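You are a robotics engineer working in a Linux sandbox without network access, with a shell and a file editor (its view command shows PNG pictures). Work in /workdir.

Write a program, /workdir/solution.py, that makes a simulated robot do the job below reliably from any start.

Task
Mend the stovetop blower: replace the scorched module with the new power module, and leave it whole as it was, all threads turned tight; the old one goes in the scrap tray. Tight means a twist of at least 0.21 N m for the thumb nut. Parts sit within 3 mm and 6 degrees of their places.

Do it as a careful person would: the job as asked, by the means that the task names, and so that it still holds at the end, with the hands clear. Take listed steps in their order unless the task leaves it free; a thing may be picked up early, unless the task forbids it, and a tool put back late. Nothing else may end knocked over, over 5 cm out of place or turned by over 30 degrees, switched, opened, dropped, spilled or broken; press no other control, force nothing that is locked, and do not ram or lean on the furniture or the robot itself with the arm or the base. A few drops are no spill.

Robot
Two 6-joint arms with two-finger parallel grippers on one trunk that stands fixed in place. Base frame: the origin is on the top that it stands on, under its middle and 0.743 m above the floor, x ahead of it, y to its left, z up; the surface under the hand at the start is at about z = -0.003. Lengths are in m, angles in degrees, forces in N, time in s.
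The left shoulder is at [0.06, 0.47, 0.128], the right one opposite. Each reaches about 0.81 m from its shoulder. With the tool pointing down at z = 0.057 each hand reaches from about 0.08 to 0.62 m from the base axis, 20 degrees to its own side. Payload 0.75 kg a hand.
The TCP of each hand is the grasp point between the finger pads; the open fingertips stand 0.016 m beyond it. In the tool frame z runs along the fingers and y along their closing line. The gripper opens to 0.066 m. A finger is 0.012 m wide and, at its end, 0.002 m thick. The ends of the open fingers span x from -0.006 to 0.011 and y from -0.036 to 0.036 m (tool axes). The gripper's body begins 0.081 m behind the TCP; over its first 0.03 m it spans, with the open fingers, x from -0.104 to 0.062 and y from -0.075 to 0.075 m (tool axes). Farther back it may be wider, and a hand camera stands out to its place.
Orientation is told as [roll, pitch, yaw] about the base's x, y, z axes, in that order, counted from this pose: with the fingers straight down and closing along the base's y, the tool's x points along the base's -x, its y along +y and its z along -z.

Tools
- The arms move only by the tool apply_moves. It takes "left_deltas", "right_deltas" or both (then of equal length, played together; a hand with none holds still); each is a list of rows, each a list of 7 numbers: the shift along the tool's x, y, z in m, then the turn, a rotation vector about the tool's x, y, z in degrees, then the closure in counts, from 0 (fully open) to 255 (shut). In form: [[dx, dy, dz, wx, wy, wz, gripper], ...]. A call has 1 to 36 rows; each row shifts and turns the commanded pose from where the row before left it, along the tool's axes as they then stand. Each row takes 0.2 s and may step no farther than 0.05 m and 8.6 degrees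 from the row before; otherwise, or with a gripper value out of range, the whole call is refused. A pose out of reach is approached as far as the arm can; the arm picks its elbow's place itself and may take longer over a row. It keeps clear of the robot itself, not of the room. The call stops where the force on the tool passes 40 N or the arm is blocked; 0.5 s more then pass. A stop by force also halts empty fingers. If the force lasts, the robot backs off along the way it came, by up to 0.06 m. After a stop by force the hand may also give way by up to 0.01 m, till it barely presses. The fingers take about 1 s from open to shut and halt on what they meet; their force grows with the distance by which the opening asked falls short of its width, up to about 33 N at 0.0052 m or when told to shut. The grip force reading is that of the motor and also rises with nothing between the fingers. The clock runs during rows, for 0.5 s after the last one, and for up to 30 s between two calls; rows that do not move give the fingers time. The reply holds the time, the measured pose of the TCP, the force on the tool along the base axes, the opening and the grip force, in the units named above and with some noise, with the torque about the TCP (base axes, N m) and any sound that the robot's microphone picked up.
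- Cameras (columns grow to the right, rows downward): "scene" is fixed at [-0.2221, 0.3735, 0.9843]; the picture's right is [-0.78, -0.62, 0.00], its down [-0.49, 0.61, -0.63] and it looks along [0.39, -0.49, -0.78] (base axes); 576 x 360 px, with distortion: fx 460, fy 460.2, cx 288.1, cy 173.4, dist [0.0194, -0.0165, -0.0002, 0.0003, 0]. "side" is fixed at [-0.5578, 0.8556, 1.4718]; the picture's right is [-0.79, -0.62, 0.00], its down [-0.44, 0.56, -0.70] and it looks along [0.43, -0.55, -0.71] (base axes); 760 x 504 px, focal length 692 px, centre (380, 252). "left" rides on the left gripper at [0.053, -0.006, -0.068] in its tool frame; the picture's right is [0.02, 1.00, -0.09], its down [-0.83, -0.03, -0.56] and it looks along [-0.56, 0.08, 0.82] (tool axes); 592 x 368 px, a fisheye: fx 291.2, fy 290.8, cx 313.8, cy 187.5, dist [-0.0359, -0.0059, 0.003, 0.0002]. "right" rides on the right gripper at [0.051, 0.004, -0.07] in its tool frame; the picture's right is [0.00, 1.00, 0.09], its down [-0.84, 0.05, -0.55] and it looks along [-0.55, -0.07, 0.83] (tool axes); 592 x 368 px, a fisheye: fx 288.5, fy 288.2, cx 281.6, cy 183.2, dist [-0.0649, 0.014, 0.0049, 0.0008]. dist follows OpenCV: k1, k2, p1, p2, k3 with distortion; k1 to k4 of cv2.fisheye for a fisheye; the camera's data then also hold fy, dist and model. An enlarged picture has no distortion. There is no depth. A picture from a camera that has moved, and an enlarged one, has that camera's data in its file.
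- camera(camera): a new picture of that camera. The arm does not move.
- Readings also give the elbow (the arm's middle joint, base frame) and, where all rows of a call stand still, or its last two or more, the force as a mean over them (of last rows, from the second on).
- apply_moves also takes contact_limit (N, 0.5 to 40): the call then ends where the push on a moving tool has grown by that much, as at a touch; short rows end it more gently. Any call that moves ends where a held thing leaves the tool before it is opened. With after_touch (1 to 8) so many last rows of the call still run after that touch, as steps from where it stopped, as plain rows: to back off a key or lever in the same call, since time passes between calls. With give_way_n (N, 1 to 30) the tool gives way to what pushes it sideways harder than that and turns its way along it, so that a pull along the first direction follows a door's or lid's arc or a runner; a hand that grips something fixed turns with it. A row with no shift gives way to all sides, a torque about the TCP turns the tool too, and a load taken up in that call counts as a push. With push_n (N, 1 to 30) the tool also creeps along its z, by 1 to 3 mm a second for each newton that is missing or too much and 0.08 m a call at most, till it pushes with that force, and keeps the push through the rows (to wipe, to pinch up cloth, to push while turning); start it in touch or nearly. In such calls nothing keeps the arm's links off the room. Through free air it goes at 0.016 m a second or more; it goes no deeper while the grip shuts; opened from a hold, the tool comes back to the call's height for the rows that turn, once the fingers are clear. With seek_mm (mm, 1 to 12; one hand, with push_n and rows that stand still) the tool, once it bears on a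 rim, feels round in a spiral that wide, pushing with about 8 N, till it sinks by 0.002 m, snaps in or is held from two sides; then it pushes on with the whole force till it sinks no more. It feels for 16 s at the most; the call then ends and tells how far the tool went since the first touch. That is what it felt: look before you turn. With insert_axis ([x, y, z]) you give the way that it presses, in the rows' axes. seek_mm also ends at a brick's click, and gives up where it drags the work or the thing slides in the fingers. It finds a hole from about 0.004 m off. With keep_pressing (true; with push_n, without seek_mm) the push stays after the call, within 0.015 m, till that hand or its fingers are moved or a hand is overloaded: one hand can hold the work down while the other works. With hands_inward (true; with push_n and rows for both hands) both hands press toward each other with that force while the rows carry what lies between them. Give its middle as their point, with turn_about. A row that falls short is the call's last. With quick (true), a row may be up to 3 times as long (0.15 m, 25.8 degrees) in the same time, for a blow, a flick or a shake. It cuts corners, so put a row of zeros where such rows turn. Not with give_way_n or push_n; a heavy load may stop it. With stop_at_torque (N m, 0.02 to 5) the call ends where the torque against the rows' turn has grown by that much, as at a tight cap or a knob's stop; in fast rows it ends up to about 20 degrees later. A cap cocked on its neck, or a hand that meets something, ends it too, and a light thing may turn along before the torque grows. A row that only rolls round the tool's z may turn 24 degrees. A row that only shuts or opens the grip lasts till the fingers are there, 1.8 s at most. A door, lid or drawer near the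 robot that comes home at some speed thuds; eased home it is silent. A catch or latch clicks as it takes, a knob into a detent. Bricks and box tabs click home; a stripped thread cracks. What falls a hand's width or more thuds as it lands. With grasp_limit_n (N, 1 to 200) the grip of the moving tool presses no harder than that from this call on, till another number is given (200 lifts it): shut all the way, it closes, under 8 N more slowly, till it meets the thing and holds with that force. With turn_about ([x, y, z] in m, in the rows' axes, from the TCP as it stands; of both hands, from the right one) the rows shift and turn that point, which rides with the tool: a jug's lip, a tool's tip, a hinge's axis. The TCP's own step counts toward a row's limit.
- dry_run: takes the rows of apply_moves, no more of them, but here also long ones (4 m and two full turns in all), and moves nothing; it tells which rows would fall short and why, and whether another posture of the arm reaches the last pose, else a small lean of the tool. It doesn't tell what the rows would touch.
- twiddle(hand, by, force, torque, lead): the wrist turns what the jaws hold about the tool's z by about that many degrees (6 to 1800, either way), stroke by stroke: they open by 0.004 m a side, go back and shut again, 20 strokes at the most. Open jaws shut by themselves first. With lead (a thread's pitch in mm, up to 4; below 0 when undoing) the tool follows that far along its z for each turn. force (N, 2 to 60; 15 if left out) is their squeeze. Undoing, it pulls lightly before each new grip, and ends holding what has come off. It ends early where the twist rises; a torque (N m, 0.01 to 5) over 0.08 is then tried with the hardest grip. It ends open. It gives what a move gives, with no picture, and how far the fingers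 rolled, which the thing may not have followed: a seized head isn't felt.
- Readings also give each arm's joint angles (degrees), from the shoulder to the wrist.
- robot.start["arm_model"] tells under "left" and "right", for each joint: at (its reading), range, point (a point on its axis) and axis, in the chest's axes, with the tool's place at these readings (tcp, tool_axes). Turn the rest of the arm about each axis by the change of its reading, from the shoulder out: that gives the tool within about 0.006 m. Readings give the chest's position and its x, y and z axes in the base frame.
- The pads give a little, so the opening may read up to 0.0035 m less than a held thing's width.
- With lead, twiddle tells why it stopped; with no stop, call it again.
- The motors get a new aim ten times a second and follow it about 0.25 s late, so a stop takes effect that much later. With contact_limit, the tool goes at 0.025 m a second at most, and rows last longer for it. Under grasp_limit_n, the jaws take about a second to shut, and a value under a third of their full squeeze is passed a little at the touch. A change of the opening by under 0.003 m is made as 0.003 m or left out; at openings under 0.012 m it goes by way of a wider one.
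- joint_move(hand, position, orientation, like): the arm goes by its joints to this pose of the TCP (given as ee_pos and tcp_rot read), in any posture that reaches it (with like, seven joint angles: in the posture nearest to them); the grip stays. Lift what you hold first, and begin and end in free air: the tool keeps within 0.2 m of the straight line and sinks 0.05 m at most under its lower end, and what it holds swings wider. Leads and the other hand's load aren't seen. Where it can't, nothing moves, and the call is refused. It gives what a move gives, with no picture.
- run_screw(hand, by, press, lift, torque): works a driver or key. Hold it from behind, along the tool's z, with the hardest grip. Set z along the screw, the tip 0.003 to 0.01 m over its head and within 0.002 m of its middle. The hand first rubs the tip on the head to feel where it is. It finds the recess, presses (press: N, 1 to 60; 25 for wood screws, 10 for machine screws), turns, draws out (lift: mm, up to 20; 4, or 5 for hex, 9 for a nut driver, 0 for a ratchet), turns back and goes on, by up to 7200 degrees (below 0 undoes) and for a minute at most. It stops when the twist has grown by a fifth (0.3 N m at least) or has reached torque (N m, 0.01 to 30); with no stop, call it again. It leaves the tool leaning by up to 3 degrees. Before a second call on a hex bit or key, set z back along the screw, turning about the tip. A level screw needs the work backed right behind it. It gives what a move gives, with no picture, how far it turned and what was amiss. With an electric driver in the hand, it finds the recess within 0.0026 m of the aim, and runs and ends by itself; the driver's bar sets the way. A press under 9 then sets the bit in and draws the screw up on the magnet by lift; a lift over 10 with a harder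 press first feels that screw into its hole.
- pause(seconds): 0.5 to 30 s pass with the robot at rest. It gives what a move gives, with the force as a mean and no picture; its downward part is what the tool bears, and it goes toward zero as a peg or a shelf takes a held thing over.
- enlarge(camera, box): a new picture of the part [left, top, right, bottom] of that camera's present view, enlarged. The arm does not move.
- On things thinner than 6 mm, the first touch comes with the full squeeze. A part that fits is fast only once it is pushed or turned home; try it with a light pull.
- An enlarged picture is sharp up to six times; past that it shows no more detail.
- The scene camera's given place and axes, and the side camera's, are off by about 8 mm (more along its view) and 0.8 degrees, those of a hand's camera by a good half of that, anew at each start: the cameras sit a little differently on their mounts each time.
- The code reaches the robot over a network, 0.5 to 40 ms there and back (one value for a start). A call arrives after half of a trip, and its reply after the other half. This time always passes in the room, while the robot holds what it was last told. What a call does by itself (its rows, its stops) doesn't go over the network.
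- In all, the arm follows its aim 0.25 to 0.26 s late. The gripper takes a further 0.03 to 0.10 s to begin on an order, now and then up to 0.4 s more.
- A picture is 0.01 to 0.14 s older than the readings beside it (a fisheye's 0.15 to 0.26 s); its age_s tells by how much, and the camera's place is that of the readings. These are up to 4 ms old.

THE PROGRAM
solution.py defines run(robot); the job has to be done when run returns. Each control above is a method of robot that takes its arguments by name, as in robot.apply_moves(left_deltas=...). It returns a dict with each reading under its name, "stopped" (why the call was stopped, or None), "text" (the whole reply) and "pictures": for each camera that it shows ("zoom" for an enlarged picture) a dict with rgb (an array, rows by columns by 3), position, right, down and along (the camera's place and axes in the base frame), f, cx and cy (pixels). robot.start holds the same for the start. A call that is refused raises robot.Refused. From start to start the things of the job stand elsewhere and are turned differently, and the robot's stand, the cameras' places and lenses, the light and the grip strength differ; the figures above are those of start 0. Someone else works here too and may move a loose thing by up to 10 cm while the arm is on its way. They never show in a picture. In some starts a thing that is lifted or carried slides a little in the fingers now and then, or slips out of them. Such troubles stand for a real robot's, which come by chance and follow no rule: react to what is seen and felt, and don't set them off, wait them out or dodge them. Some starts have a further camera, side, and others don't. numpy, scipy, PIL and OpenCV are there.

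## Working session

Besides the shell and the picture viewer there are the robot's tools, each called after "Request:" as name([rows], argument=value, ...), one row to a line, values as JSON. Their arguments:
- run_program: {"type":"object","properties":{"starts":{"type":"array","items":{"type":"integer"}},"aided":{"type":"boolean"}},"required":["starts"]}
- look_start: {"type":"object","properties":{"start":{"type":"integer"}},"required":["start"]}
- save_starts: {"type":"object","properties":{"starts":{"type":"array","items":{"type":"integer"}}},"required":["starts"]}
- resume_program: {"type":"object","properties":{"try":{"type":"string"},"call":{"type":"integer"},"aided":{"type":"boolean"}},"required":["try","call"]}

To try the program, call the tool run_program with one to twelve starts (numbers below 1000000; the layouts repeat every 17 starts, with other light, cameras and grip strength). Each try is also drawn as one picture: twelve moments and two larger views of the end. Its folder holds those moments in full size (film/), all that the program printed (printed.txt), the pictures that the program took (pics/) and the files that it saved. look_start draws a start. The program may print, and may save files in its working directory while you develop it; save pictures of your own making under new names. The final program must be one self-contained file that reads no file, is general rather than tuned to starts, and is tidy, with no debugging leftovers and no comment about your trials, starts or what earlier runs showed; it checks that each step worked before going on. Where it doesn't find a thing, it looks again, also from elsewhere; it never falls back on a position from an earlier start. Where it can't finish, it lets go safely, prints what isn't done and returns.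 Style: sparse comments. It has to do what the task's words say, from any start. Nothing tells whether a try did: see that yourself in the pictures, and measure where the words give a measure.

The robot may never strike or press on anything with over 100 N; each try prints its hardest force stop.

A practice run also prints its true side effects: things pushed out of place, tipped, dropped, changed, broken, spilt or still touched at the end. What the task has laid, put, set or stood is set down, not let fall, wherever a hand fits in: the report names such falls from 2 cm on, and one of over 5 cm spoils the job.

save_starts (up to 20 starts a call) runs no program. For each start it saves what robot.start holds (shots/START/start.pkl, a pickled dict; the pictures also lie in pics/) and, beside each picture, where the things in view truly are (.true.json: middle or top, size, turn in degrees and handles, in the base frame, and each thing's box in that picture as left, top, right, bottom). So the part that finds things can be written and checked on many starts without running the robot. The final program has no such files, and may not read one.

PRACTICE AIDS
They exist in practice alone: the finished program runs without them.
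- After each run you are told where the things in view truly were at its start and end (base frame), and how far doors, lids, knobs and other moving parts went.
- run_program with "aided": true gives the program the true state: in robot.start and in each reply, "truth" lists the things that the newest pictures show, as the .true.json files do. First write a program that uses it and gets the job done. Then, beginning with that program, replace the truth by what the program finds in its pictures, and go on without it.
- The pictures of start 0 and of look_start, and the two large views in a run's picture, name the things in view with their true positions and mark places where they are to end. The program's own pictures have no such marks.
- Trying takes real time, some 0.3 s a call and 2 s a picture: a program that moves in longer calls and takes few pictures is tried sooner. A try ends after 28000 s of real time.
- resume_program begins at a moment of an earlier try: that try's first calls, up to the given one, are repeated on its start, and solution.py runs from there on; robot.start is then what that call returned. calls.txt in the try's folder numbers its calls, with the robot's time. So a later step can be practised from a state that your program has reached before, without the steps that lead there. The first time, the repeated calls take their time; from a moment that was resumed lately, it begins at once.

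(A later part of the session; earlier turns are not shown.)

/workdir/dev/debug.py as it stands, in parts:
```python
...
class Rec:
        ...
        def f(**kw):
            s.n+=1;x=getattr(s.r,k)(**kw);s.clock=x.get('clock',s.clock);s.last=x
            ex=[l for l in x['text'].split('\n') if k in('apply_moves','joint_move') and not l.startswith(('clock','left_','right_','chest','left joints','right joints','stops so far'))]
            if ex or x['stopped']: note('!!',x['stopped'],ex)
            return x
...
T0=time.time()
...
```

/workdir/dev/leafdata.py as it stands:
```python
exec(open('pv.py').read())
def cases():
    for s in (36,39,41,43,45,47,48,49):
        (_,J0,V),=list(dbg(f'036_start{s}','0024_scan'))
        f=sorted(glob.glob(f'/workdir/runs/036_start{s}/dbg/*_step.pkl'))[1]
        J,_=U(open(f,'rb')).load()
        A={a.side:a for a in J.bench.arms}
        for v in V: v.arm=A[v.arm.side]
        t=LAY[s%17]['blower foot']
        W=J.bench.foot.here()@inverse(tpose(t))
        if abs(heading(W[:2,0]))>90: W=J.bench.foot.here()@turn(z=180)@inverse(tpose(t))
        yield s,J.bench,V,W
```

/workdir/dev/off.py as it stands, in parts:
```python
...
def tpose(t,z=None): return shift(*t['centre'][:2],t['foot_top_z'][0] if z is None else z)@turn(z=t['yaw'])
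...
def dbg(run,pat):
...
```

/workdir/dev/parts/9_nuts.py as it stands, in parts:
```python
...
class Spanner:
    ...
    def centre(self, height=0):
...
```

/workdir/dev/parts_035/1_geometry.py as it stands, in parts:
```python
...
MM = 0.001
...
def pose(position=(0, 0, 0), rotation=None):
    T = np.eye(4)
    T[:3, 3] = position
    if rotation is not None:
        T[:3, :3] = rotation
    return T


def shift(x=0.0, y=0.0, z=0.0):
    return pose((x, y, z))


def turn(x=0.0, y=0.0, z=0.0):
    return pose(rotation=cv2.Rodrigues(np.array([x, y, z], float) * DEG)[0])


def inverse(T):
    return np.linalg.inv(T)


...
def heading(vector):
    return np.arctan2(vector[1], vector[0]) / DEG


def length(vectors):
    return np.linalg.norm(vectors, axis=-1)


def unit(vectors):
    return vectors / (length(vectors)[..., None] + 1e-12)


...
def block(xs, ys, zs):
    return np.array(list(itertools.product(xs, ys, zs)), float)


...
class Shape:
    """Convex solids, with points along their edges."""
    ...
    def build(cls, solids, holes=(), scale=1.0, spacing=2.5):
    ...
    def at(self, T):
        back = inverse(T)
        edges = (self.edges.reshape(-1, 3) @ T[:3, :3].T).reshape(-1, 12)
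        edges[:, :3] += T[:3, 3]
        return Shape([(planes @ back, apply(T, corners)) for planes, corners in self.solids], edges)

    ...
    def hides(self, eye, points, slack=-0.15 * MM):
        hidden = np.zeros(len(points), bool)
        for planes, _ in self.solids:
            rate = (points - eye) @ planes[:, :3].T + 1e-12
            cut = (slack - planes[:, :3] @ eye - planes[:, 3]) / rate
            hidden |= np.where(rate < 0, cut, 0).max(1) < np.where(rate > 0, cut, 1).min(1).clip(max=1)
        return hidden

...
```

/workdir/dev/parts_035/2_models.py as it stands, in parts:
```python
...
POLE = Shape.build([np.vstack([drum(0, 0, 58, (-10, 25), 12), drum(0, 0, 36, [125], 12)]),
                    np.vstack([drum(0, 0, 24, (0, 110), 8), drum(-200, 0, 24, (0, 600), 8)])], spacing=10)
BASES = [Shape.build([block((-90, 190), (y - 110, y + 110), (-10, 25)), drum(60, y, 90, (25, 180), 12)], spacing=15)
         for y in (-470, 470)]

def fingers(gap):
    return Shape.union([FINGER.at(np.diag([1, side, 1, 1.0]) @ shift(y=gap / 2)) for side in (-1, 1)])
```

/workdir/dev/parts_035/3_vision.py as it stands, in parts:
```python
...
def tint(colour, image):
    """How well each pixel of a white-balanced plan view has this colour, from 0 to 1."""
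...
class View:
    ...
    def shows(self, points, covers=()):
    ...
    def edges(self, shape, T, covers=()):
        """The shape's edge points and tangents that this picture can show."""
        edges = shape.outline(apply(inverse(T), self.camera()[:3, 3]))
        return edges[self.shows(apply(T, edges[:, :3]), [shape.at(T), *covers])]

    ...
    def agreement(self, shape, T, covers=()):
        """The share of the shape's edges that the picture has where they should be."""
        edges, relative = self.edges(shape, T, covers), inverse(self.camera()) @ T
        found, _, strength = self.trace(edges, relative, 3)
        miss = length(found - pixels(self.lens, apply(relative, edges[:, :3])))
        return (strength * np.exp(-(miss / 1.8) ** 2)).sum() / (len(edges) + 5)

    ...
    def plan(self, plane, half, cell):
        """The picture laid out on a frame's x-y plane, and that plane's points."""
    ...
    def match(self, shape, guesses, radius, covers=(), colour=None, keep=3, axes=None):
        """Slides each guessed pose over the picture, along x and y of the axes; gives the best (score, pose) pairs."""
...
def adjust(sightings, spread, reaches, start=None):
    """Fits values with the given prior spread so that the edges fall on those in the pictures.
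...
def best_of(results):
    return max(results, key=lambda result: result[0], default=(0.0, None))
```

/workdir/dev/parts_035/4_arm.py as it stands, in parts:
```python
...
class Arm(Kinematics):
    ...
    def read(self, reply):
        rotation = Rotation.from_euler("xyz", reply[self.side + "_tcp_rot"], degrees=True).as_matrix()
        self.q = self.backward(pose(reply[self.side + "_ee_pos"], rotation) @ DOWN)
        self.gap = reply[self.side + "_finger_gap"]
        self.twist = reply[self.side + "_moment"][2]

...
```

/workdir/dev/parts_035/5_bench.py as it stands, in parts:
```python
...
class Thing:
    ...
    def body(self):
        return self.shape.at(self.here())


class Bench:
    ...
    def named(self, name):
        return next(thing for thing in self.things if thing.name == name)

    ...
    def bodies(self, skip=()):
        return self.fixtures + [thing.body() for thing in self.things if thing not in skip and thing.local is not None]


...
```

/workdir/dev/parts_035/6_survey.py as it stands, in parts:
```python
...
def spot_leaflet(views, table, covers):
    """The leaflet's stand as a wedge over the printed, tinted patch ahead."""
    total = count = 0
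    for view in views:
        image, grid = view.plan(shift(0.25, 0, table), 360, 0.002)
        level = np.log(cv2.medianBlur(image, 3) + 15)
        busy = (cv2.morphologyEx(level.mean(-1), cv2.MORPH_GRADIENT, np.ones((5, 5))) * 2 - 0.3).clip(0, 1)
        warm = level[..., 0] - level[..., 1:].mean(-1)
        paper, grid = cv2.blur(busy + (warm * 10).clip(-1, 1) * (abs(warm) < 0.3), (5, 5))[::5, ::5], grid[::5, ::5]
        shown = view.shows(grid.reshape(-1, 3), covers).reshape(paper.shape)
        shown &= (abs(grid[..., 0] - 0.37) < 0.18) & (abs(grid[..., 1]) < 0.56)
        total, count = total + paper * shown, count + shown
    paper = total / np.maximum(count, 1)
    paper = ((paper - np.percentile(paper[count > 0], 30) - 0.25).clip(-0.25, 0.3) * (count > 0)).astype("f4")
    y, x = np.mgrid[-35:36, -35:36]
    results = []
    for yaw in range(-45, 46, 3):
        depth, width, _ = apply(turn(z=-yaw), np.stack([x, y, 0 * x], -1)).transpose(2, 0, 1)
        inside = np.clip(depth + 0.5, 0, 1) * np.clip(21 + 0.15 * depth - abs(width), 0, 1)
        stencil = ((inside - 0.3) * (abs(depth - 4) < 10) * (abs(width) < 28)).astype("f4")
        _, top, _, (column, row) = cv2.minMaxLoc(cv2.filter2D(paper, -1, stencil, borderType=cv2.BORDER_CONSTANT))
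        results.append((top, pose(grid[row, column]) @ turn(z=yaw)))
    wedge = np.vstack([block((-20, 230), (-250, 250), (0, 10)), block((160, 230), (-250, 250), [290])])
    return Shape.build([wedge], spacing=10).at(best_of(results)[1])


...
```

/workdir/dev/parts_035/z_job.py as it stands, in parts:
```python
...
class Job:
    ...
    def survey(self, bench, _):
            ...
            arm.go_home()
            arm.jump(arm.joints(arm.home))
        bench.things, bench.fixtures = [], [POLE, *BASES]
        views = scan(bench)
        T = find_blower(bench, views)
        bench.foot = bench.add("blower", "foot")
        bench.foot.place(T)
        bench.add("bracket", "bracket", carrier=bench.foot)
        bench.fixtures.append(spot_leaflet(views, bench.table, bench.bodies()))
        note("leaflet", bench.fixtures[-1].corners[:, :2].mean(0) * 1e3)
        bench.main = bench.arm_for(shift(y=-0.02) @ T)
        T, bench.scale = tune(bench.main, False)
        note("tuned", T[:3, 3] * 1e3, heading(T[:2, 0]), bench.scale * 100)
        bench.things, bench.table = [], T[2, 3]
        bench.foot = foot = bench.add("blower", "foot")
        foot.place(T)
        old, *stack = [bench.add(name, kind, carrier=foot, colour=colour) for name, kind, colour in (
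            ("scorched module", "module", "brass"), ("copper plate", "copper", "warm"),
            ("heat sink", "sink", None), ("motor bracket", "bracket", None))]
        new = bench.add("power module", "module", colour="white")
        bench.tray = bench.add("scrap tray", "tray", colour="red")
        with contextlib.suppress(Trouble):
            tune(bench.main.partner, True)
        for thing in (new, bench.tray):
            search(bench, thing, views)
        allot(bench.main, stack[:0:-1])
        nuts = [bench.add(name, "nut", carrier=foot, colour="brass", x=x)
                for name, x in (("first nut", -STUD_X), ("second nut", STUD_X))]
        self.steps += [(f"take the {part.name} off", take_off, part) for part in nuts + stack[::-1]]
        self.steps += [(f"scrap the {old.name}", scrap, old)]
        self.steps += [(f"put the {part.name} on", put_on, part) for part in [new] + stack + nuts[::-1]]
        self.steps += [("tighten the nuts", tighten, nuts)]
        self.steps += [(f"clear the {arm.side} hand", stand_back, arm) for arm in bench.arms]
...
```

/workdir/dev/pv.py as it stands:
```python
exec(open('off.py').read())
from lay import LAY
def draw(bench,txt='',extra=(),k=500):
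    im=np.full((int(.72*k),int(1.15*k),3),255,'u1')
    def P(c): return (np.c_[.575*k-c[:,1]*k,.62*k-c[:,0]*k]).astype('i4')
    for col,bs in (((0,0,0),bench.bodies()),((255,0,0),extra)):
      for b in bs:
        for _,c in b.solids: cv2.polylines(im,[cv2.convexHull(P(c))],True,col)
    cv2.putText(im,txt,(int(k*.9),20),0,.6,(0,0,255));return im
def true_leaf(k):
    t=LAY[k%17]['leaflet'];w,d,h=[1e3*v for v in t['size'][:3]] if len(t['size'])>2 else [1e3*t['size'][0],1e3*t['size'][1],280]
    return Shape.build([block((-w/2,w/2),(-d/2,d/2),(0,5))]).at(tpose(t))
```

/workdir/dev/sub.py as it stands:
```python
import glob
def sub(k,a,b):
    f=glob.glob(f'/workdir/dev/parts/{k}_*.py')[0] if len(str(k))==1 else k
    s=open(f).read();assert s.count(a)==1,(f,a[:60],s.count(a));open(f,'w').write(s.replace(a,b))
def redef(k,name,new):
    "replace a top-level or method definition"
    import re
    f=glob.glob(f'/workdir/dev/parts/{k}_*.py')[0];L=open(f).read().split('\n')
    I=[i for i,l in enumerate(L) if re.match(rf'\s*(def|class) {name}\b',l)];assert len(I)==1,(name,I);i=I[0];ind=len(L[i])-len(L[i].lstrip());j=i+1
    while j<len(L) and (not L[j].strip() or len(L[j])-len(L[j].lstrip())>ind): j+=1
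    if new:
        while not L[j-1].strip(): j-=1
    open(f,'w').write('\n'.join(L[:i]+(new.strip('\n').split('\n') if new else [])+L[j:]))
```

View /workdir/pics/m.png

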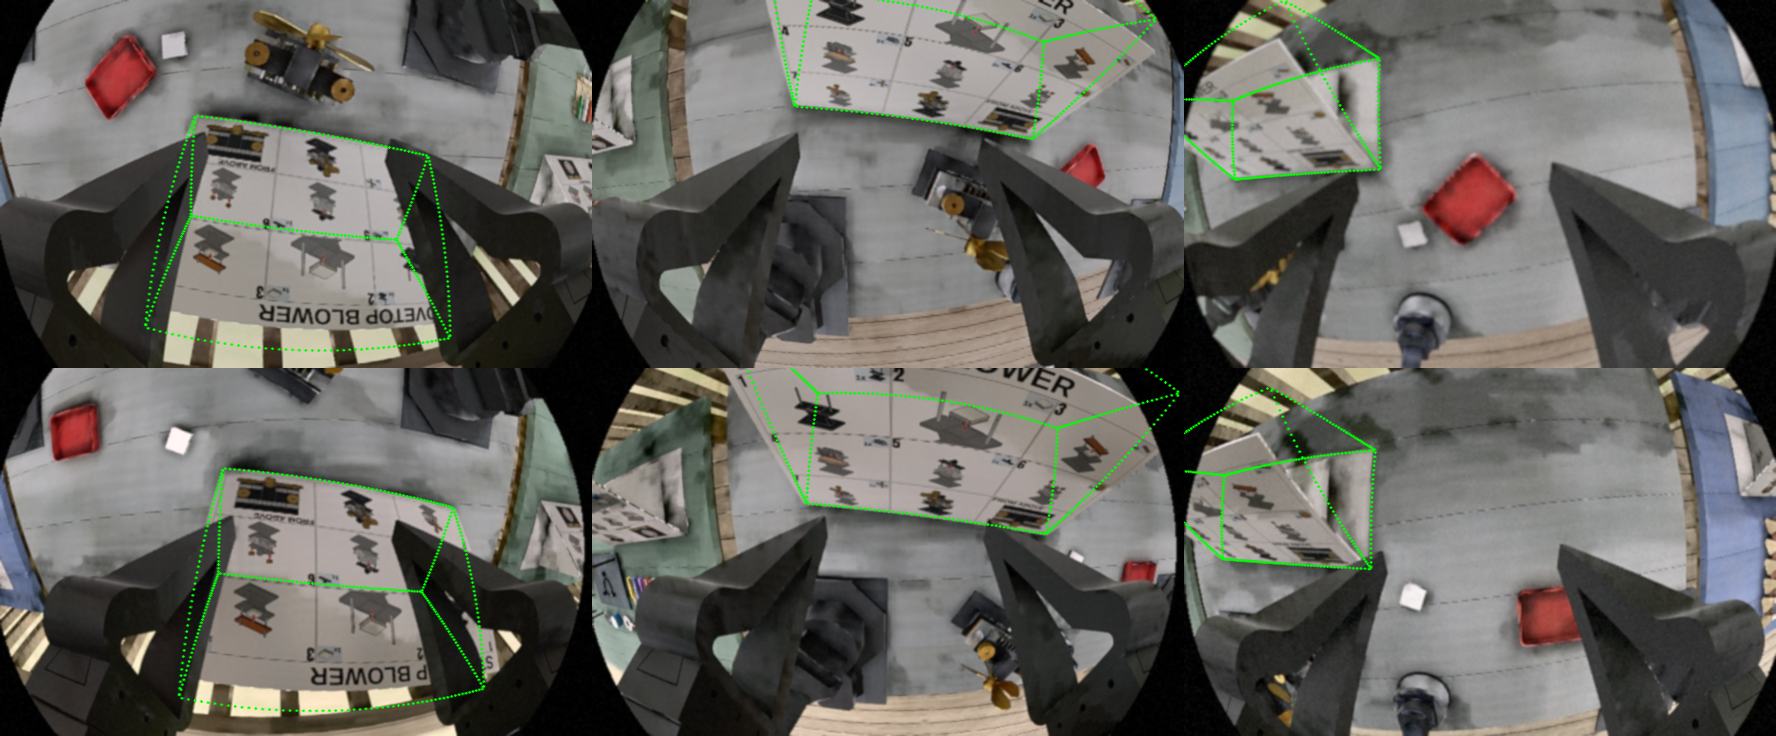

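```bash
cd /workdir/dev; cat > t7.py <<'E'
exec(open('leafdata.py').read())
def easel(margin):
    ends = (-210 - margin, 210 + margin)
    return Shape.build([np.vstack([block((0, 192), ends, (0, 5)), block((152,192), ends, [265])])], spacing=10)
LEAFLET = Shape.build([block((0, 192), (-210, 210), (0, 4)),
                       np.vstack([block((1, 5), (-210, 210), [4]), block((150, 154), (-210, 210), [265])])], spacing=12)
def fit_leaflet(views, rough, covers):
    def placed(values):
        return rough @ shift(*values[:2]) @ turn(z=values[2]) @ np.diag([1 + values[3]] * 3 + [1])

    def seen(view):
        camera = inverse(view.camera())
        return view, view.edges(LEAFLET, rough, covers), lambda values: camera @ placed(values)

    sightings = [sighting for sighting in map(seen, views) if len(sighting[1]) > 20]
    fits = [placed(adjust(sightings, [0.05, 0.05, 10, 0.05], (14, 9, 6, 4, 3), [x, y, yaw, 0]))
            for x, y, yaw in itertools.product((-0.02, 0.01, 0.04), (-0.04, 0, 0.04), (-6,0,6))]
    return sorted([(np.mean([view.agreement(LEAFLET, T, covers) for view, _, _ in sightings]), T) for T in fits],key=lambda r:-r[0])
for s,b,V,W in cases():
    w=b.fixtures[-1];c=w.corners
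    t=LAY[s%17]['leaflet'];T0=W@tpose(t)@turn(z=90)@shift(-t['size'][1]/2)
    for again in (0,1):
        if again: w=spot_leaflet(V,b.table,[POLE,*BASES]+[t.body() for t in b.things]);c=w.corners
        top=c[c[:,2]>.2];low=c[c[:,2]<c[:,2].min()+1e-4];d=unit((top.mean(0)-low.mean(0))*[1,1,0])
        R=pose(low.mean(0)-d*.105)@turn(z=heading(d));R[2,3]=b.table
        t0=time.time();F=fit_leaflet(V,R,[POLE,*BASES]+[t.body() for t in b.things])
        def e(T):
            k=length(T[:3,0]);return np.r_[(inverse(T0)@T)[:2,3]*1e3,heading((inverse(T0)@T)[:2,0]),k*420-t['size'][0]*1e3].round(0)
        print(s,again,'rough',e(R),'fit',e(F[0][1]),[round(f[0],2) for f in F[:27:2]],'%.1fs'%(time.time()-t0))
E
python3 t7.py | sed 's/np.float64//g'
```

```text
36 0 rough [-42. -11.   0.  28.] fit [-2. 27.  1. 50.] [(0.57), (0.57), (0.51), (0.46), (0.42), (0.32), (0.31), (0.3), (0.3), (0.29), (0.26), (0.25), (0.24), (0.18)] 1.7s
36 1 rough [-14.   4.   0.  28.] fit [-2.  1.  1. -2.] [(0.69), (0.57), (0.47), (0.45), (0.43), (0.29), (0.29), (0.29), (0.27), (0.26), (0.26), (0.23), (0.22), (0.17)] 1.7s
39 0 rough [-57.  -7.   4.  -5.] fit [-0. -2.  0. -2.] [(0.73), (0.73), (0.66), (0.57), (0.37), (0.35), (0.32), (0.27), (0.22), (0.18), (0.17), (0.16), (0.16), (0.15)] 1.5s
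39 1 rough [ -6. -12.   1.  -5.] fit [-0. -2.  0. -2.] [(0.72), (0.72), (0.58), (0.58), (0.56), (0.37), (0.36), (0.33), (0.3), (0.28), (0.27), (0.25), (0.24), (0.18)] 1.5s
41 0 rough [-13.   7.  -2.   2.] fit [-1.  0. -0. -2.] [(0.7), (0.7), (0.69), (0.53), (0.49), (0.31), (0.29), (0.26), (0.24), (0.23), (0.22), (0.2), (0.19), (0.18)] 1.6s
41 1 rough [-13.   7.  -2.   2.] fit [-1.  0. -0. -2.] [(0.7), (0.7), (0.69), (0.53), (0.49), (0.31), (0.29), (0.26), (0.24), (0.23), (0.22), (0.2), (0.19), (0.18)] 1.7s
43 0 rough [-40.  -7.  -5.  28.] fit [-2. -1.  1. -0.] [(0.7), (0.7), (0.63), (0.59), (0.48), (0.33), (0.28), (0.26), (0.25), (0.24), (0.22), (0.21), (0.17), (0.16)] 1.7s
43 1 rough [-6.  5. -2. 28.] fit [-2. -2.  1.  0.] [(0.7), (0.7), (0.63), (0.61), (0.56), (0.54), (0.52), (0.51), (0.25), (0.24), (0.24), (0.21), (0.18), (0.17)] 1.8s
45 0 rough [-23.  -1.  -1. -28.] fit [-5. -0.  1. -2.] [(0.7), (0.68), (0.64), (0.57), (0.54), (0.47), (0.4), (0.35), (0.26), (0.25), (0.23), (0.22), (0.21), (0.15)] 1.6s
45 1 rough [-11. -19.   2. -28.] fit [ -5.  -6.   1. -12.] [(0.68), (0.67), (0.58), (0.5), (0.46), (0.42), (0.37), (0.29), (0.27), (0.26), (0.26), (0.24), (0.22), (0.18)] 1.6s
47 0 rough [ 12. -46.  14.  22.] fit [ 0.  1.  0. -0.] [(0.59), (0.34), (0.26), (0.23), (0.2), (0.19), (0.19), (0.19), (0.18), (0.16), (0.15), (0.15), (0.14), (0.13)] 1.6s
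47 1 rough [-1.  6. -1. 22.] fit [-0.  1.  0.  0.] [(0.59), (0.59), (0.59), (0.58), (0.4), (0.39), (0.35), (0.29), (0.25), (0.23), (0.2), (0.18), (0.18), (0.15)] 1.7s
48 0 rough [-30. -32.   3. -31.] fit [-0.  2. -0. -0.] [(0.73), (0.66), (0.65), (0.6), (0.52), (0.51), (0.39), (0.38), (0.32), (0.26), (0.24), (0.23), (0.21), (0.19)] 1.9s
48 1 rough [-11. -20.  -0. -31.] fit [ -0. -20.  -0. -44.] [(0.64), (0.61), (0.6), (0.52), (0.5), (0.35), (0.31), (0.3), (0.29), (0.28), (0.27), (0.25), (0.22), (0.21)] 1.9s
49 0 rough [  3. -43.   3.   3.] fit [-2.  1.  0.  1.] [(0.73), (0.73), (0.73), (0.54), (0.52), (0.52), (0.48), (0.48), (0.31), (0.26), (0.22), (0.21), (0.19), (0.16)] 1.6s
49 1 rough [-17.   7.  -3.   3.] fit [-2.  1.  0.  1.] [(0.75), (0.75), (0.7), (0.57), (0.54), (0.34), (0.3), (0.28), (0.26), (0.22), (0.21), (0.21), (0.2), (0.17)] 1.5s
```

```bash
cd /workdir/dev; cp -r parts parts_036; python3 - <<'E'
from sub import *
sub(2,'''

def fingers(gap):''','''LEAFLET = Shape.build([block((0, 192), (-210, 210), (0, 4)),
                       np.vstack([block((1, 5), (-210, 210), [4]), block((150, 154), (-210, 210), [265])])], spacing=12)


def easel(margin):
    """A wedge round the leaflet and its stand."""
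    ends, rear = (-210 - 2 * margin, 210 + 2 * margin), 192 + 2 * margin
    return Shape.build([np.vstack([block((-margin, rear), ends, (0, 10)), block((150, rear), ends, [270 + margin])])],
                       spacing=10)


def fingers(gap):''')
sub(6,'''    """The leaflet's stand as a wedge over the printed, tinted patch ahead."""''','''    """The rough pose of the leaflet's front edge, from the printed, tinted patch ahead."""''')
sub(6,'''    wedge = np.vstack([block((-20, 230), (-250, 250), (0, 10)), block((160, 230), (-250, 250), [290])])
    return Shape.build([wedge], spacing=10).at(best_of(results)[1])
''','''    return best_of(results)[1]


def fit_leaflet(views, table, covers):
    """The wedge round the leaflet: a close one if its outline is found, else a generous one."""
    def placed(values):
        return rough @ shift(*values[:2]) @ turn(z=values[2]) @ np.diag([1 + values[3]] * 3 + [1])

    def sighting(view):
        camera = inverse(view.camera())
        return view, view.edges(LEAFLET, rough, covers), lambda values: camera @ placed(values)

    rough, results = spot_leaflet(views, table, covers), []
    sightings = [seen for seen in map(sighting, views) if len(seen[1]) > 20]
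    starts = itertools.product((-0.005, 0.01, 0.025), (-0.02, 0, 0.02), (-2, 2), (-0.05, 0, 0.05))
    for start in starts if len(sightings) > 2 else ():
        T = placed(adjust(sightings, [0.05, 0.05, 10, 0.05], (9, 6, 4, 3, 3), start))
        results.append((np.mean([view.agreement(LEAFLET, T, covers) for view, _, _ in sightings]), T))
    score, T = best_of(results)
    note("leaflet", score, rough[:2, 3] * 1e3)
    return easel(5).at(T) if score > 0.56 else easel(20).at(rough)
''')
sub('z','''        bench.fixtures.append(spot_leaflet(views, bench.table, bench.bodies()))
        note("leaflet", bench.fixtures[-1].corners[:, :2].mean(0) * 1e3)
''','''        bench.fixtures.append(easel(20).at(spot_leaflet(views, bench.table, bench.bodies())))
''')
sub('z','''        for thing in (new, bench.tray):
''','''        del bench.fixtures[-1]
        bench.fixtures.append(fit_leaflet(views, bench.table, bench.bodies()))
        for thing in (new, bench.tray):
''')
E
cat > t7.py <<'E'
exec(open('leafdata.py').read())
def note(*a): print(a)
for s,b,V,W in cases():
    t=LAY[s%17]['leaflet'];T0=W@tpose(t)@turn(z=90)@shift(-t['size'][1]/2)
    del b.fixtures[-1];t0=time.time()
    w=fit_leaflet(V,b.table,b.bodies([b.tray,b.named('power module')])).at(inverse(T0))
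    c=w.corners[(w.corners[:,2]<.004)&(w.corners[:,0]<.1)]
    print(s,(c[:,0]*1e3).round(),((abs(c[:,1])-t['size'][0]/2)*1e3).round(),'%.1f'%(time.time()-t0))
E
python3 t7.py; sed -n 48,72p parts/2_models.py
```

```text
('leaflet', np.float64(0.6958459276717457), array([350., 230.]))
36 [-4. -9.] [ 7. 10.] 3.9
('leaflet', np.float64(0.724511860293373), array([350., 250.]))
39 [-4. -6.] [11.  7.] 3.7
('leaflet', np.float64(0.6955875103766529), array([290., 250.]))
41 [-7. -4.] [9. 9.] 4.1
('leaflet', np.float64(0.7021425276420614), array([240., 350.]))
43 [-4. -9.] [11.  8.] 4.2
('leaflet', np.float64(0.70539605327239), array([350., 150.]))
45 [ -8. -13.] [10.  9.] 4.0
('leaflet', np.float64(0.5918002804398622), array([240., 440.]))
47 [-4. -5.] [ 9. 10.] 4.1
('leaflet', np.float64(0.7278335516556006), array([260., 270.]))
48 [-6. -5.] [ 9. 12.] 4.4
('leaflet', np.float64(0.7517301775332057), array([270., 300.]))
49 [-7. -8.] [ 9. 11.] 3.5

FINGER = Shape.build([np.vstack([block((-2.6, 7.8), (0, 1.5), [16.8]), block((-20, 21), (6, 26), [-36]),
                                 block((-27, 27), (8.5, 28), (-55, -72))])], spacing=4)
PALM = Shape.build([block((-20, 20), (-30, 30), (-58, -78)), block((-22, 22), (-75, 75), (-78, -102)),
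                    block((40, 64), (-17, 17), (-68, -125)), block((-108, 40), (-23, 23), (-90, -140)),
                    block((-35, 35), (-35, 35), (-100, -230))], spacing=8)
PAD = shift(2.6 * MM, 0, 16.8 * MM)
SLEEVE = Shape.build([drum(0, 0, 42, (-30, 330), 8)], spacing=15)
POLE = Shape.build([np.vstack([drum(0, 0, 58, (-10, 25), 12), drum(0, 0, 36, [125], 12)]),
                    np.vstack([drum(0, 0, 24, (0, 110), 8), drum(-200, 0, 24, (0, 600), 8)])], spacing=10)
BASES = [Shape.build([block((-90, 190), (y - 110, y + 110), (-10, 25)), drum(60, y, 90, (25, 180), 12)], spacing=15)
         for y in (-470, 470)]
LEAFLET = Shape.build([block((0, 192), (-210, 210), (0, 4)),
                       np.vstack([block((1, 5), (-210, 210), [4]), block((150, 154), (-210, 210), [265])])], spacing=12)


def easel(margin):
    """A wedge round the leaflet and its stand."""
    ends, rear = (-210 - 2 * margin, 210 + 2 * margin), 192 + 2 * margin
    return Shape.build([np.vstack([block((-margin, rear), ends, (0, 10)), block((150, rear), ends, [270 + margin])])],
                       spacing=10)


def fingers(gap):
    return Shape.union([FINGER.at(np.diag([1, side, 1, 1.0]) @ shift(y=gap / 2)) for side in (-1, 1)])
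```

```bash
cd /workdir/dev; python3 - <<'E'
from sub import *
redef(2,'easel','''def easel(margin):
    """A wedge round the leaflet and its stand, with that margin (mm) at the foot and a wide one at the top."""
    foot = block((-margin, 192 + 2 * margin), (-210 - 2 * margin, 210 + 2 * margin), (0, 10))
    return Shape.build([np.vstack([foot, block((145, 230), (-250, 250), [295])])], spacing=10)
''')
E
cd ..; grep -n "INJECT\|=====\|AGAIN\|confirm\|truth" runs/036_start47/log.txt | sed -n 8,60p | cut -c1-170
```

```text
252:276 INJECT heat sink [162.4 95.4 132.0] 0.00
253:276 AGAIN injected
256:281 confirm heat sink 0.68 [161.4 96.6 96.2]
257:281 truth True heat sink [169.0 97.0 115.0] [129.0 52.0 39.0] mine [161.4 96.6 115.9] [0.1 -0.1 10.0]
281:303 ===== take_off copper plate 715 891
311:331 ===== scrap scorched module 766 930
314:334 confirm scrap tray 0.57 [197.0 -234.9 -1.8]
331:351 INJECT scorched module [159.2 82.4 179.4] 0.00
332:351 AGAIN injected
334:355 confirm scorched module 0.17 [155.3 57.9 77.6]
335:355 truth False blower foot [168.0 97.0 75.0] [129.0 87.0 162.0] mine [161.5 96.6 81.7] [0.0 -0.0 10.0]
340:363 confirm scorched module 0.73 [195.7 -34.7 -5.9]
341:363 truth True power module [203.0 -34.0 0.0] [41.0 41.0 12.0] mine [195.7 -34.7 0.3] [-0.0 0.0 10.0]
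344:366 confirm scrap tray 0.45 [197.2 -235.1 -1.2]
367:388 confirm scrap tray 0.47 [197.3 -235.1 -1.2]
368:388 ===== put_on power module 880 1014
378:400 confirm power module 0.36 [232.7 177.4 -5.5]
380:402 confirm power module 0.00 [24.3 1.7 -5.4]
382:404 confirm power module 0.00 [24.3 -0.3 -5.4]
385:407 confirm power module 0.58 [196.3 -220.4 -10.4]
387:407 AGAIN the hand can't get at the power module
421:419 confirm power module 0.15 [211.5 -308.7 -5.3]
423:421 confirm power module 0.23 [211.4 -320.6 -5.9]
425:423 confirm power module 0.06 [267.7 -287.0 -5.4]
427:425 confirm power module 0.35 [195.8 -251.9 15.0]
429:427 confirm power module 0.56 [196.6 -217.9 -8.7]
439:436 AGAIN stopped in row 1 (right hand): the force on the tool passed its limit at 48 N (the readings are from after the stop); the commanded pose is now the measured
477:450 AGAIN stopped in row 1 (right hand): the force on the tool passed its limit at 44 N (the readings are from after the stop); the commanded pose is now the measured
508:457 AGAIN stopped in row 8 (right hand): the force on the tool passed its limit at 48 N (the readings are from after the stop); the commanded pose is now the measured
510:458 ===== unload  1037 1169
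512:459 ===== unload  1040 1170
514:460 ===== stand_back  1042 1171
516:461 ===== stand_back  1044 1172
```

```bash
cd /workdir; grep -h "confirm scorched\|look scorched" runs/03[46]*/log.txt | awk '$2=="confirm"' | head -40; grep -l "confirm scorched" runs/03[456]*/log.txt; cd dev; python3 - <<'E'
exec(open('off.py').read())
import re
def share(self, body, colour):
    image, grid = self.plan(shift(*body.centre[:2], body.high[2] - MM), 100, MM)
    points = grid.reshape(-1, 3)
    top = body.hides(self.camera()[:3, 3], points) & self.shows(points)
    return round(float(tint(colour, image).ravel()[top].sum() /max(1,top.sum())),2)
for s in (36,39,41,43,45,47,48,49):
    for l in open(f'/workdir/runs/036_start{s}/log.txt'):
        m=re.match(r'(\d+) (confirm|look) (\w+) module (\S+)',l)
        if m and float(m[4])>.45:
            for n,J,(v,name,T) in dbg(f'036_start{s}','%04d_%s'%(int(m[1]),m[2])):
                if T[2,3]<0.02:
                    b=J.bench.named(name).shape.at(T);print(n,name,m[4],(T[:3,3]*1e3).round(),share(v,b,'brass'),share(v,b,'white'))
E
```

```text
375 confirm scorched module 0.75 [133.7 -5.5 70.2]
333 confirm scorched module 0.32 [107.8 -104.6 -6.3]
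335 confirm scorched module 0.32 [113.2 -114.4 -2.5]
337 confirm scorched module 0.29 [113.4 -109.8 -8.0]
339 confirm scorched module 0.74 [113.9 -130.1 12.7]
367 confirm scorched module 0.64 [154.5 -121.2 -4.9]
338 confirm scorched module 0.00 [405.3 72.4 -4.9]
340 confirm scorched module 0.00 [399.8 58.9 -4.9]
342 confirm scorched module 0.00 [413.3 15.4 -4.9]
344 confirm scorched module 0.19 [128.0 221.5 56.2]
346 confirm scorched module 0.54 [252.4 -18.9 11.9]
379 confirm scorched module 0.53 [278.0 92.3 -5.3]
724 confirm scorched module 0.63 [65.7 -216.5 -6.6]
306 confirm scorched module 0.09 [125.1 -167.4 66.8]
314 confirm scorched module 0.72 [70.8 36.5 -5.7]
355 confirm scorched module 0.17 [155.3 57.9 77.6]
363 confirm scorched module 0.73 [195.7 -34.7 -5.9]
355 confirm scorched module 0.67 [118.3 40.5 -5.7]
runs/034_start25/log.txt
runs/034_start33/log.txt
runs/036_start34/log.txt
runs/036_start45/log.txt
runs/036_start46/log.txt
runs/036_start47/log.txt
runs/036_start48/log.txt
36:0074_confirm power module 0.78 [155.  72.  -6.] 0.0 1.0
36:0349_look scorched module 0.78 [ 139. -295.   -2.] 0.97 0.0
36:0354_look power module 0.93 [156.  72.  -6.] 0.0 1.0
39:0067_confirm power module 0.84 [ 106. -157.   -6.] 0.0 1.0
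39:0312_look scorched module 0.61 [161. -14.   3.] 0.84 0.0
39:0318_look power module 0.75 [ 106. -158.   -7.] 0.0 1.0
39:0333_look power module 0.76 [  79. -102.   -7.] 0.0 1.0
39:0337_look power module 0.90 [  80. -103.   -5.] 0.0 1.0
41:0069_confirm power module 0.83 [172.  -9.  -7.] 0.0 1.0
41:0353_look scorched module 0.74 [ 225. -109.   -3.] 0.8 0.0
41:0360_look power module 0.84 [173.  -9.  -7.] 0.0 1.0
43:0071_confirm power module 0.79 [  50. -113.   -5.] 0.0 0.99
43:0372_look scorched module 0.72 [ 226. -259.   -1.] 0.84 0.0
43:0377_look power module 0.76 [  49. -113.   -5.] 0.0 0.99
43:0398_confirm power module 0.81 [  65. -106.   -5.] 0.0 1.0
43:0401_look power module 0.89 [  65. -106.   -4.] 0.0 1.0
43:0423_look power module 0.90 [  61. -140.   -4.] 0.0 1.0
43:0426_look power module 0.77 [  61. -140.   -5.] 0.0 1.0
45:0074_confirm power module 0.67 [111.  10.  -5.] 0.0 1.0
45:0724_confirm scorched module 0.63 [  66. -216.   -7.] 0.84 0.0
45:0729_look scorched module 0.66 [  66. -217.   -6.] 0.84 0.0
45:0748_look scorched module 0.77 [  22. -313.   -2.] 0.84 0.0
45:0753_look power module 0.77 [112.  10.  -6.] 0.0 1.0
47:0069_confirm power module 0.66 [195. -32.  -6.] 0.0 0.98
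47:0363_confirm scorched module 0.73 [196. -35.  -6.] 0.04 0.95
47:0369_look scorched module 0.74 [195. -34.  -5.] 0.0 0.98
47:0386_look scorched module 0.85 [ 196. -239.   -0.] 0.0 1.0
47:0407_confirm power module 0.58 [ 196. -220.  -10.] 0.0 1.0
47:0427_confirm power module 0.56 [ 197. -218.   -9.] 0.01 1.0
47:0429_look power module 0.56 [ 196. -218.   -9.] 0.01 1.0
47:0441_look power module 0.56 [ 195. -218.   -8.] 0.0 1.0
47:0455_look power module 0.54 [ 193. -215.   -9.] 0.01 1.0
48:0067_confirm power module 0.71 [199. -12.  -6.] 0.0 1.0
48:0331_look scorched module 0.70 [119.  40.  -5.] 0.79 0.0
48:0335_look scorched module 0.70 [120.  40.  -5.] 0.83 0.0
48:0355_confirm scorched module 0.67 [118.  41.  -6.] 0.79 0.0
48:0362_look scorched module 0.69 [119.  41.  -5.] 0.83 0.0
48:0380_look scorched module 0.73 [ 150. -249.   -0.] 0.85 0.0
49:0077_confirm power module 0.82 [166. 154.  -4.] 0.0 1.0
49:0389_look scorched module 0.71 [ 193. -240.    1.] 0.8 0.0
49:0395_look power module 0.82 [166. 154.  -4.] 0.0 1.0
```

```bash
cd /workdir; grep -n "INJECT\|=====\|AGAIN\|confirm\|truth\|closed\|look" runs/036_start43/log.txt | awk -F: '$1>0' | sed -n '/put_on copper/,$p' | head -70 | cut -c1-150
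```

```text
432:455 ===== put_on copper plate 1027 1002
442:458 look heat sink 0.34 [0.5 -1.0 0.2 0.1 -0.0 -0.0]
447:466 confirm heat sink 0.19 [157.0 -25.4 34.6]
449:468 confirm heat sink 0.21 [153.9 -10.5 -6.0]
451:470 confirm heat sink 0.16 [275.1 -251.0 -4.8]
453:472 confirm heat sink 0.39 [251.2 -67.3 35.0]
455:474 confirm heat sink 0.39 [251.0 -66.5 35.2]
457:476 confirm heat sink 0.21 [220.4 -295.9 34.4]
459:478 confirm heat sink 0.27 [213.1 -18.7 34.7]
461:480 confirm heat sink 0.37 [207.9 -42.2 27.1]
463:482 confirm heat sink 0.25 [132.1 41.3 35.5]
478:507 confirm heat sink 0.27 [-41.9 22.5 21.4]
480:509 confirm heat sink 0.36 [-19.5 1.8 -4.9]
482:511 confirm heat sink 0.22 [-2.2 6.6 34.7]
484:513 confirm heat sink 0.32 [-23.9 0.7 -4.8]
487:516 confirm heat sink 0.00 [312.5 250.6 -4.8]
489:518 confirm heat sink 0.00 [301.1 246.7 -4.8]
492:521 confirm heat sink 0.37 [-23.9 -27.2 36.7]
494:523 confirm heat sink 0.13 [-7.5 -38.5 -4.7]
496:525 confirm heat sink 0.20 [-21.2 16.3 34.9]
498:527 confirm heat sink 0.02 [-11.6 26.2 34.8]
500:529 confirm heat sink 0.30 [-26.1 -22.5 34.6]
502:531 confirm heat sink 0.06 [-0.1 45.6 -4.8]
504:533 confirm heat sink 0.68 [250.8 -67.0 35.4]
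506:535 confirm heat sink 0.43 [112.4 5.3 34.8]
509:538 confirm heat sink 0.00 [306.4 231.9 34.8]
511:540 confirm heat sink 0.00 [291.1 234.7 34.8]
514:543 confirm heat sink 0.12 [191.7 -446.0 34.8]
517:546 confirm heat sink 0.00 [284.4 243.9 34.8]
518:546 AGAIN the heat sink can't be found
530:551 look heat sink 0.34 [0.2 -0.7 -0.0 0.1 0.0 0.0]
535:559 confirm heat sink 0.17 [246.3 -215.8 24.3]
537:561 confirm heat sink 0.16 [186.2 -5.5 -6.2]
539:563 confirm heat sink 0.19 [185.6 -26.0 34.4]
541:565 confirm heat sink 0.48 [241.6 -68.5 35.5]
543:567 confirm heat sink 0.42 [266.4 -78.5 24.7]
545:569 confirm heat sink 0.50 [289.6 -47.5 35.2]
547:571 confirm heat sink 0.58 [250.3 -66.8 35.2]
549:573 confirm heat sink 0.58 [294.3 -72.2 34.6]
551:573 AGAIN the hand can't get at the heat sink
594:575 AGAIN the hand can't get at the copper plate
636:576 AGAIN the hand can't get at the copper plate
678:577 AGAIN the hand can't get at the copper plate
720:578 AGAIN the hand can't get at the copper plate
762:579 AGAIN the hand can't get at the copper plate
763:579 ===== unload  1335 1310
764:579 ===== unload  1335 1310
765:579 ===== stand_back  1335 1310
766:579 ===== stand_back  1335 1310
```

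```bash
cd /workdir; grep -v "moved\|grip\|touch" runs/036_start43/log.txt | sed -n '/take_off heat sink/,/^45[89] /p' | cut -c1-150 | head -70; ./sh_ 4 0.6 '43:458,533,571,573'
```

```text
298 ===== take_off heat sink 711 766
302 look blower 0.71 [0.3 -0.5 0.0 0.0 -0.1 -0.0]
306 closed heat sink -0.77 [0.4 -0.5 -1.8 -0.1 -0.1 -0.3]
308 look heat sink 0.72 [0.6 0.2 0.3 0.1 0.1 0.1]
311 look heat sink 0.71 [-0.1 -0.1 -0.1 -0.3 0.1 -0.0]
317 look heat sink 0.70 [0.3 0.4 -0.3 0.2 -0.0 0.0]
317 ===== take_off copper plate 751 799
320 look blower 0.60 [0.3 0.1 -0.6 -0.1 0.1 0.3]
327 felt copper plate -0.73 -1.34
335 closed copper plate -0.45 [0.1 -1.1 0.2 -0.0 -0.3 -0.3]
337 look copper plate 0.77 [0.7 -0.0 -0.5 0.9 -0.7 -0.4]
338 !! stopped in row 19 (right hand): the held thing left the tool; the commanded pose is now the measured one ['heard: thud', 'stopped in row 19 (ri
339 AGAIN stopped in row 19 (right hand): the held thing left the tool; the commanded pose is now the measured one
343 confirm copper plate 0.27 [260.1 -82.5 45.1]
343 truth False copper plate [240.0 -69.0 39.0] [125.0 42.0 8.0] mine [260.0 -80.5 39.3] [-0.1 -0.0 10.0]
351 confirm copper plate 0.56 [244.4 -48.9 -4.6]
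351 truth True heat sink [254.0 -81.0 16.0] [129.0 52.0 39.0] mine [244.4 -48.9 -0.5] [0.0 -0.0 10.0]
351 ===== scrap scorched module 820 848
353 confirm scrap tray 0.53 [227.2 -257.5 -3.5]
356 look blower 0.61 [0.1 0.6 0.1 -0.0 0.0 -0.1]
360 closed scorched module -0.95 [0.1 -0.2 -0.3 0.0 -0.2 -0.1]
362 look scorched module 0.72 [0.5 0.6 -0.7 3.5 -2.4 -0.8]
364 look scorched module 0.71 [0.1 -0.6 -3.0 -0.6 -0.8 -0.3]
372 look scorched module 0.72 [-0.2 0.8 1.0 0.0 -0.0 0.7]
374 confirm scrap tray 0.54 [227.3 -257.5 -3.8]
374 ===== put_on power module 868 888
377 look power module 0.76 [-0.2 0.2 0.3 -0.1 -0.0 0.0]
381 closed power module -0.95 [0.3 0.3 -0.7 0.2 -0.2 0.1]
383 look power module 0.73 [0.3 -0.3 0.2 -0.5 -0.2 -0.3]
385 !! None ['heard: thud']
387 INJECT power module [49.5 -111.5 157.0] 0.00
387 AGAIN injected
398 confirm power module 0.81 [64.9 -105.7 -5.0]
398 truth True power module [59.0 -106.0 2.0] [42.0 42.0 12.0] mine [64.9 -105.8 1.3] [-0.0 0.0 10.0]
401 look power module 0.89 [-0.0 0.0 0.5 -0.0 0.0 -0.1]
412 closed power module -0.95 [0.1 0.5 0.8 0.5 -0.4 -0.0]
414 look power module 0.82 [-0.0 0.0 -0.7 -0.1 -0.5 0.1]
416 look power module 0.85 [-0.1 -0.1 0.5 -0.3 -0.1 -0.1]
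423 look power module 0.90 [0.6 0.4 -0.1 -0.0 -0.0 0.1]
426 look power module 0.77 [0.4 -0.0 -0.5 0.0 0.0 0.1]
430 closed power module -0.95 [0.7 0.1 0.4 0.1 -0.1 0.1]
432 look power module 0.68 [0.3 0.4 0.4 -0.4 -0.2 -0.2]
434 look power module 0.71 [-0.1 -0.1 0.4 -1.1 0.2 0.1]
435 look blower 0.55 [0.3 0.4 0.2 0.2 -0.0 -0.1]
437 look power module 0.80 [0.1 0.2 -0.9 2.2 -0.6 -0.2]
452 mounted power module [-0.2 -0.5 -0.3 -0.7 0.5 -0.1]
455 look blower 0.62 [-0.5 -0.4 -0.4 -0.1 0.1 0.1]
455 misfit power module 0.88 [0.0 0.2 0.4 0.1 1.0 -0.0]
455 ===== put_on copper plate 1027 1002
458 look heat sink 0.34 [0.5 -1.0 0.2 0.1 -0.0 -0.0]
4
```

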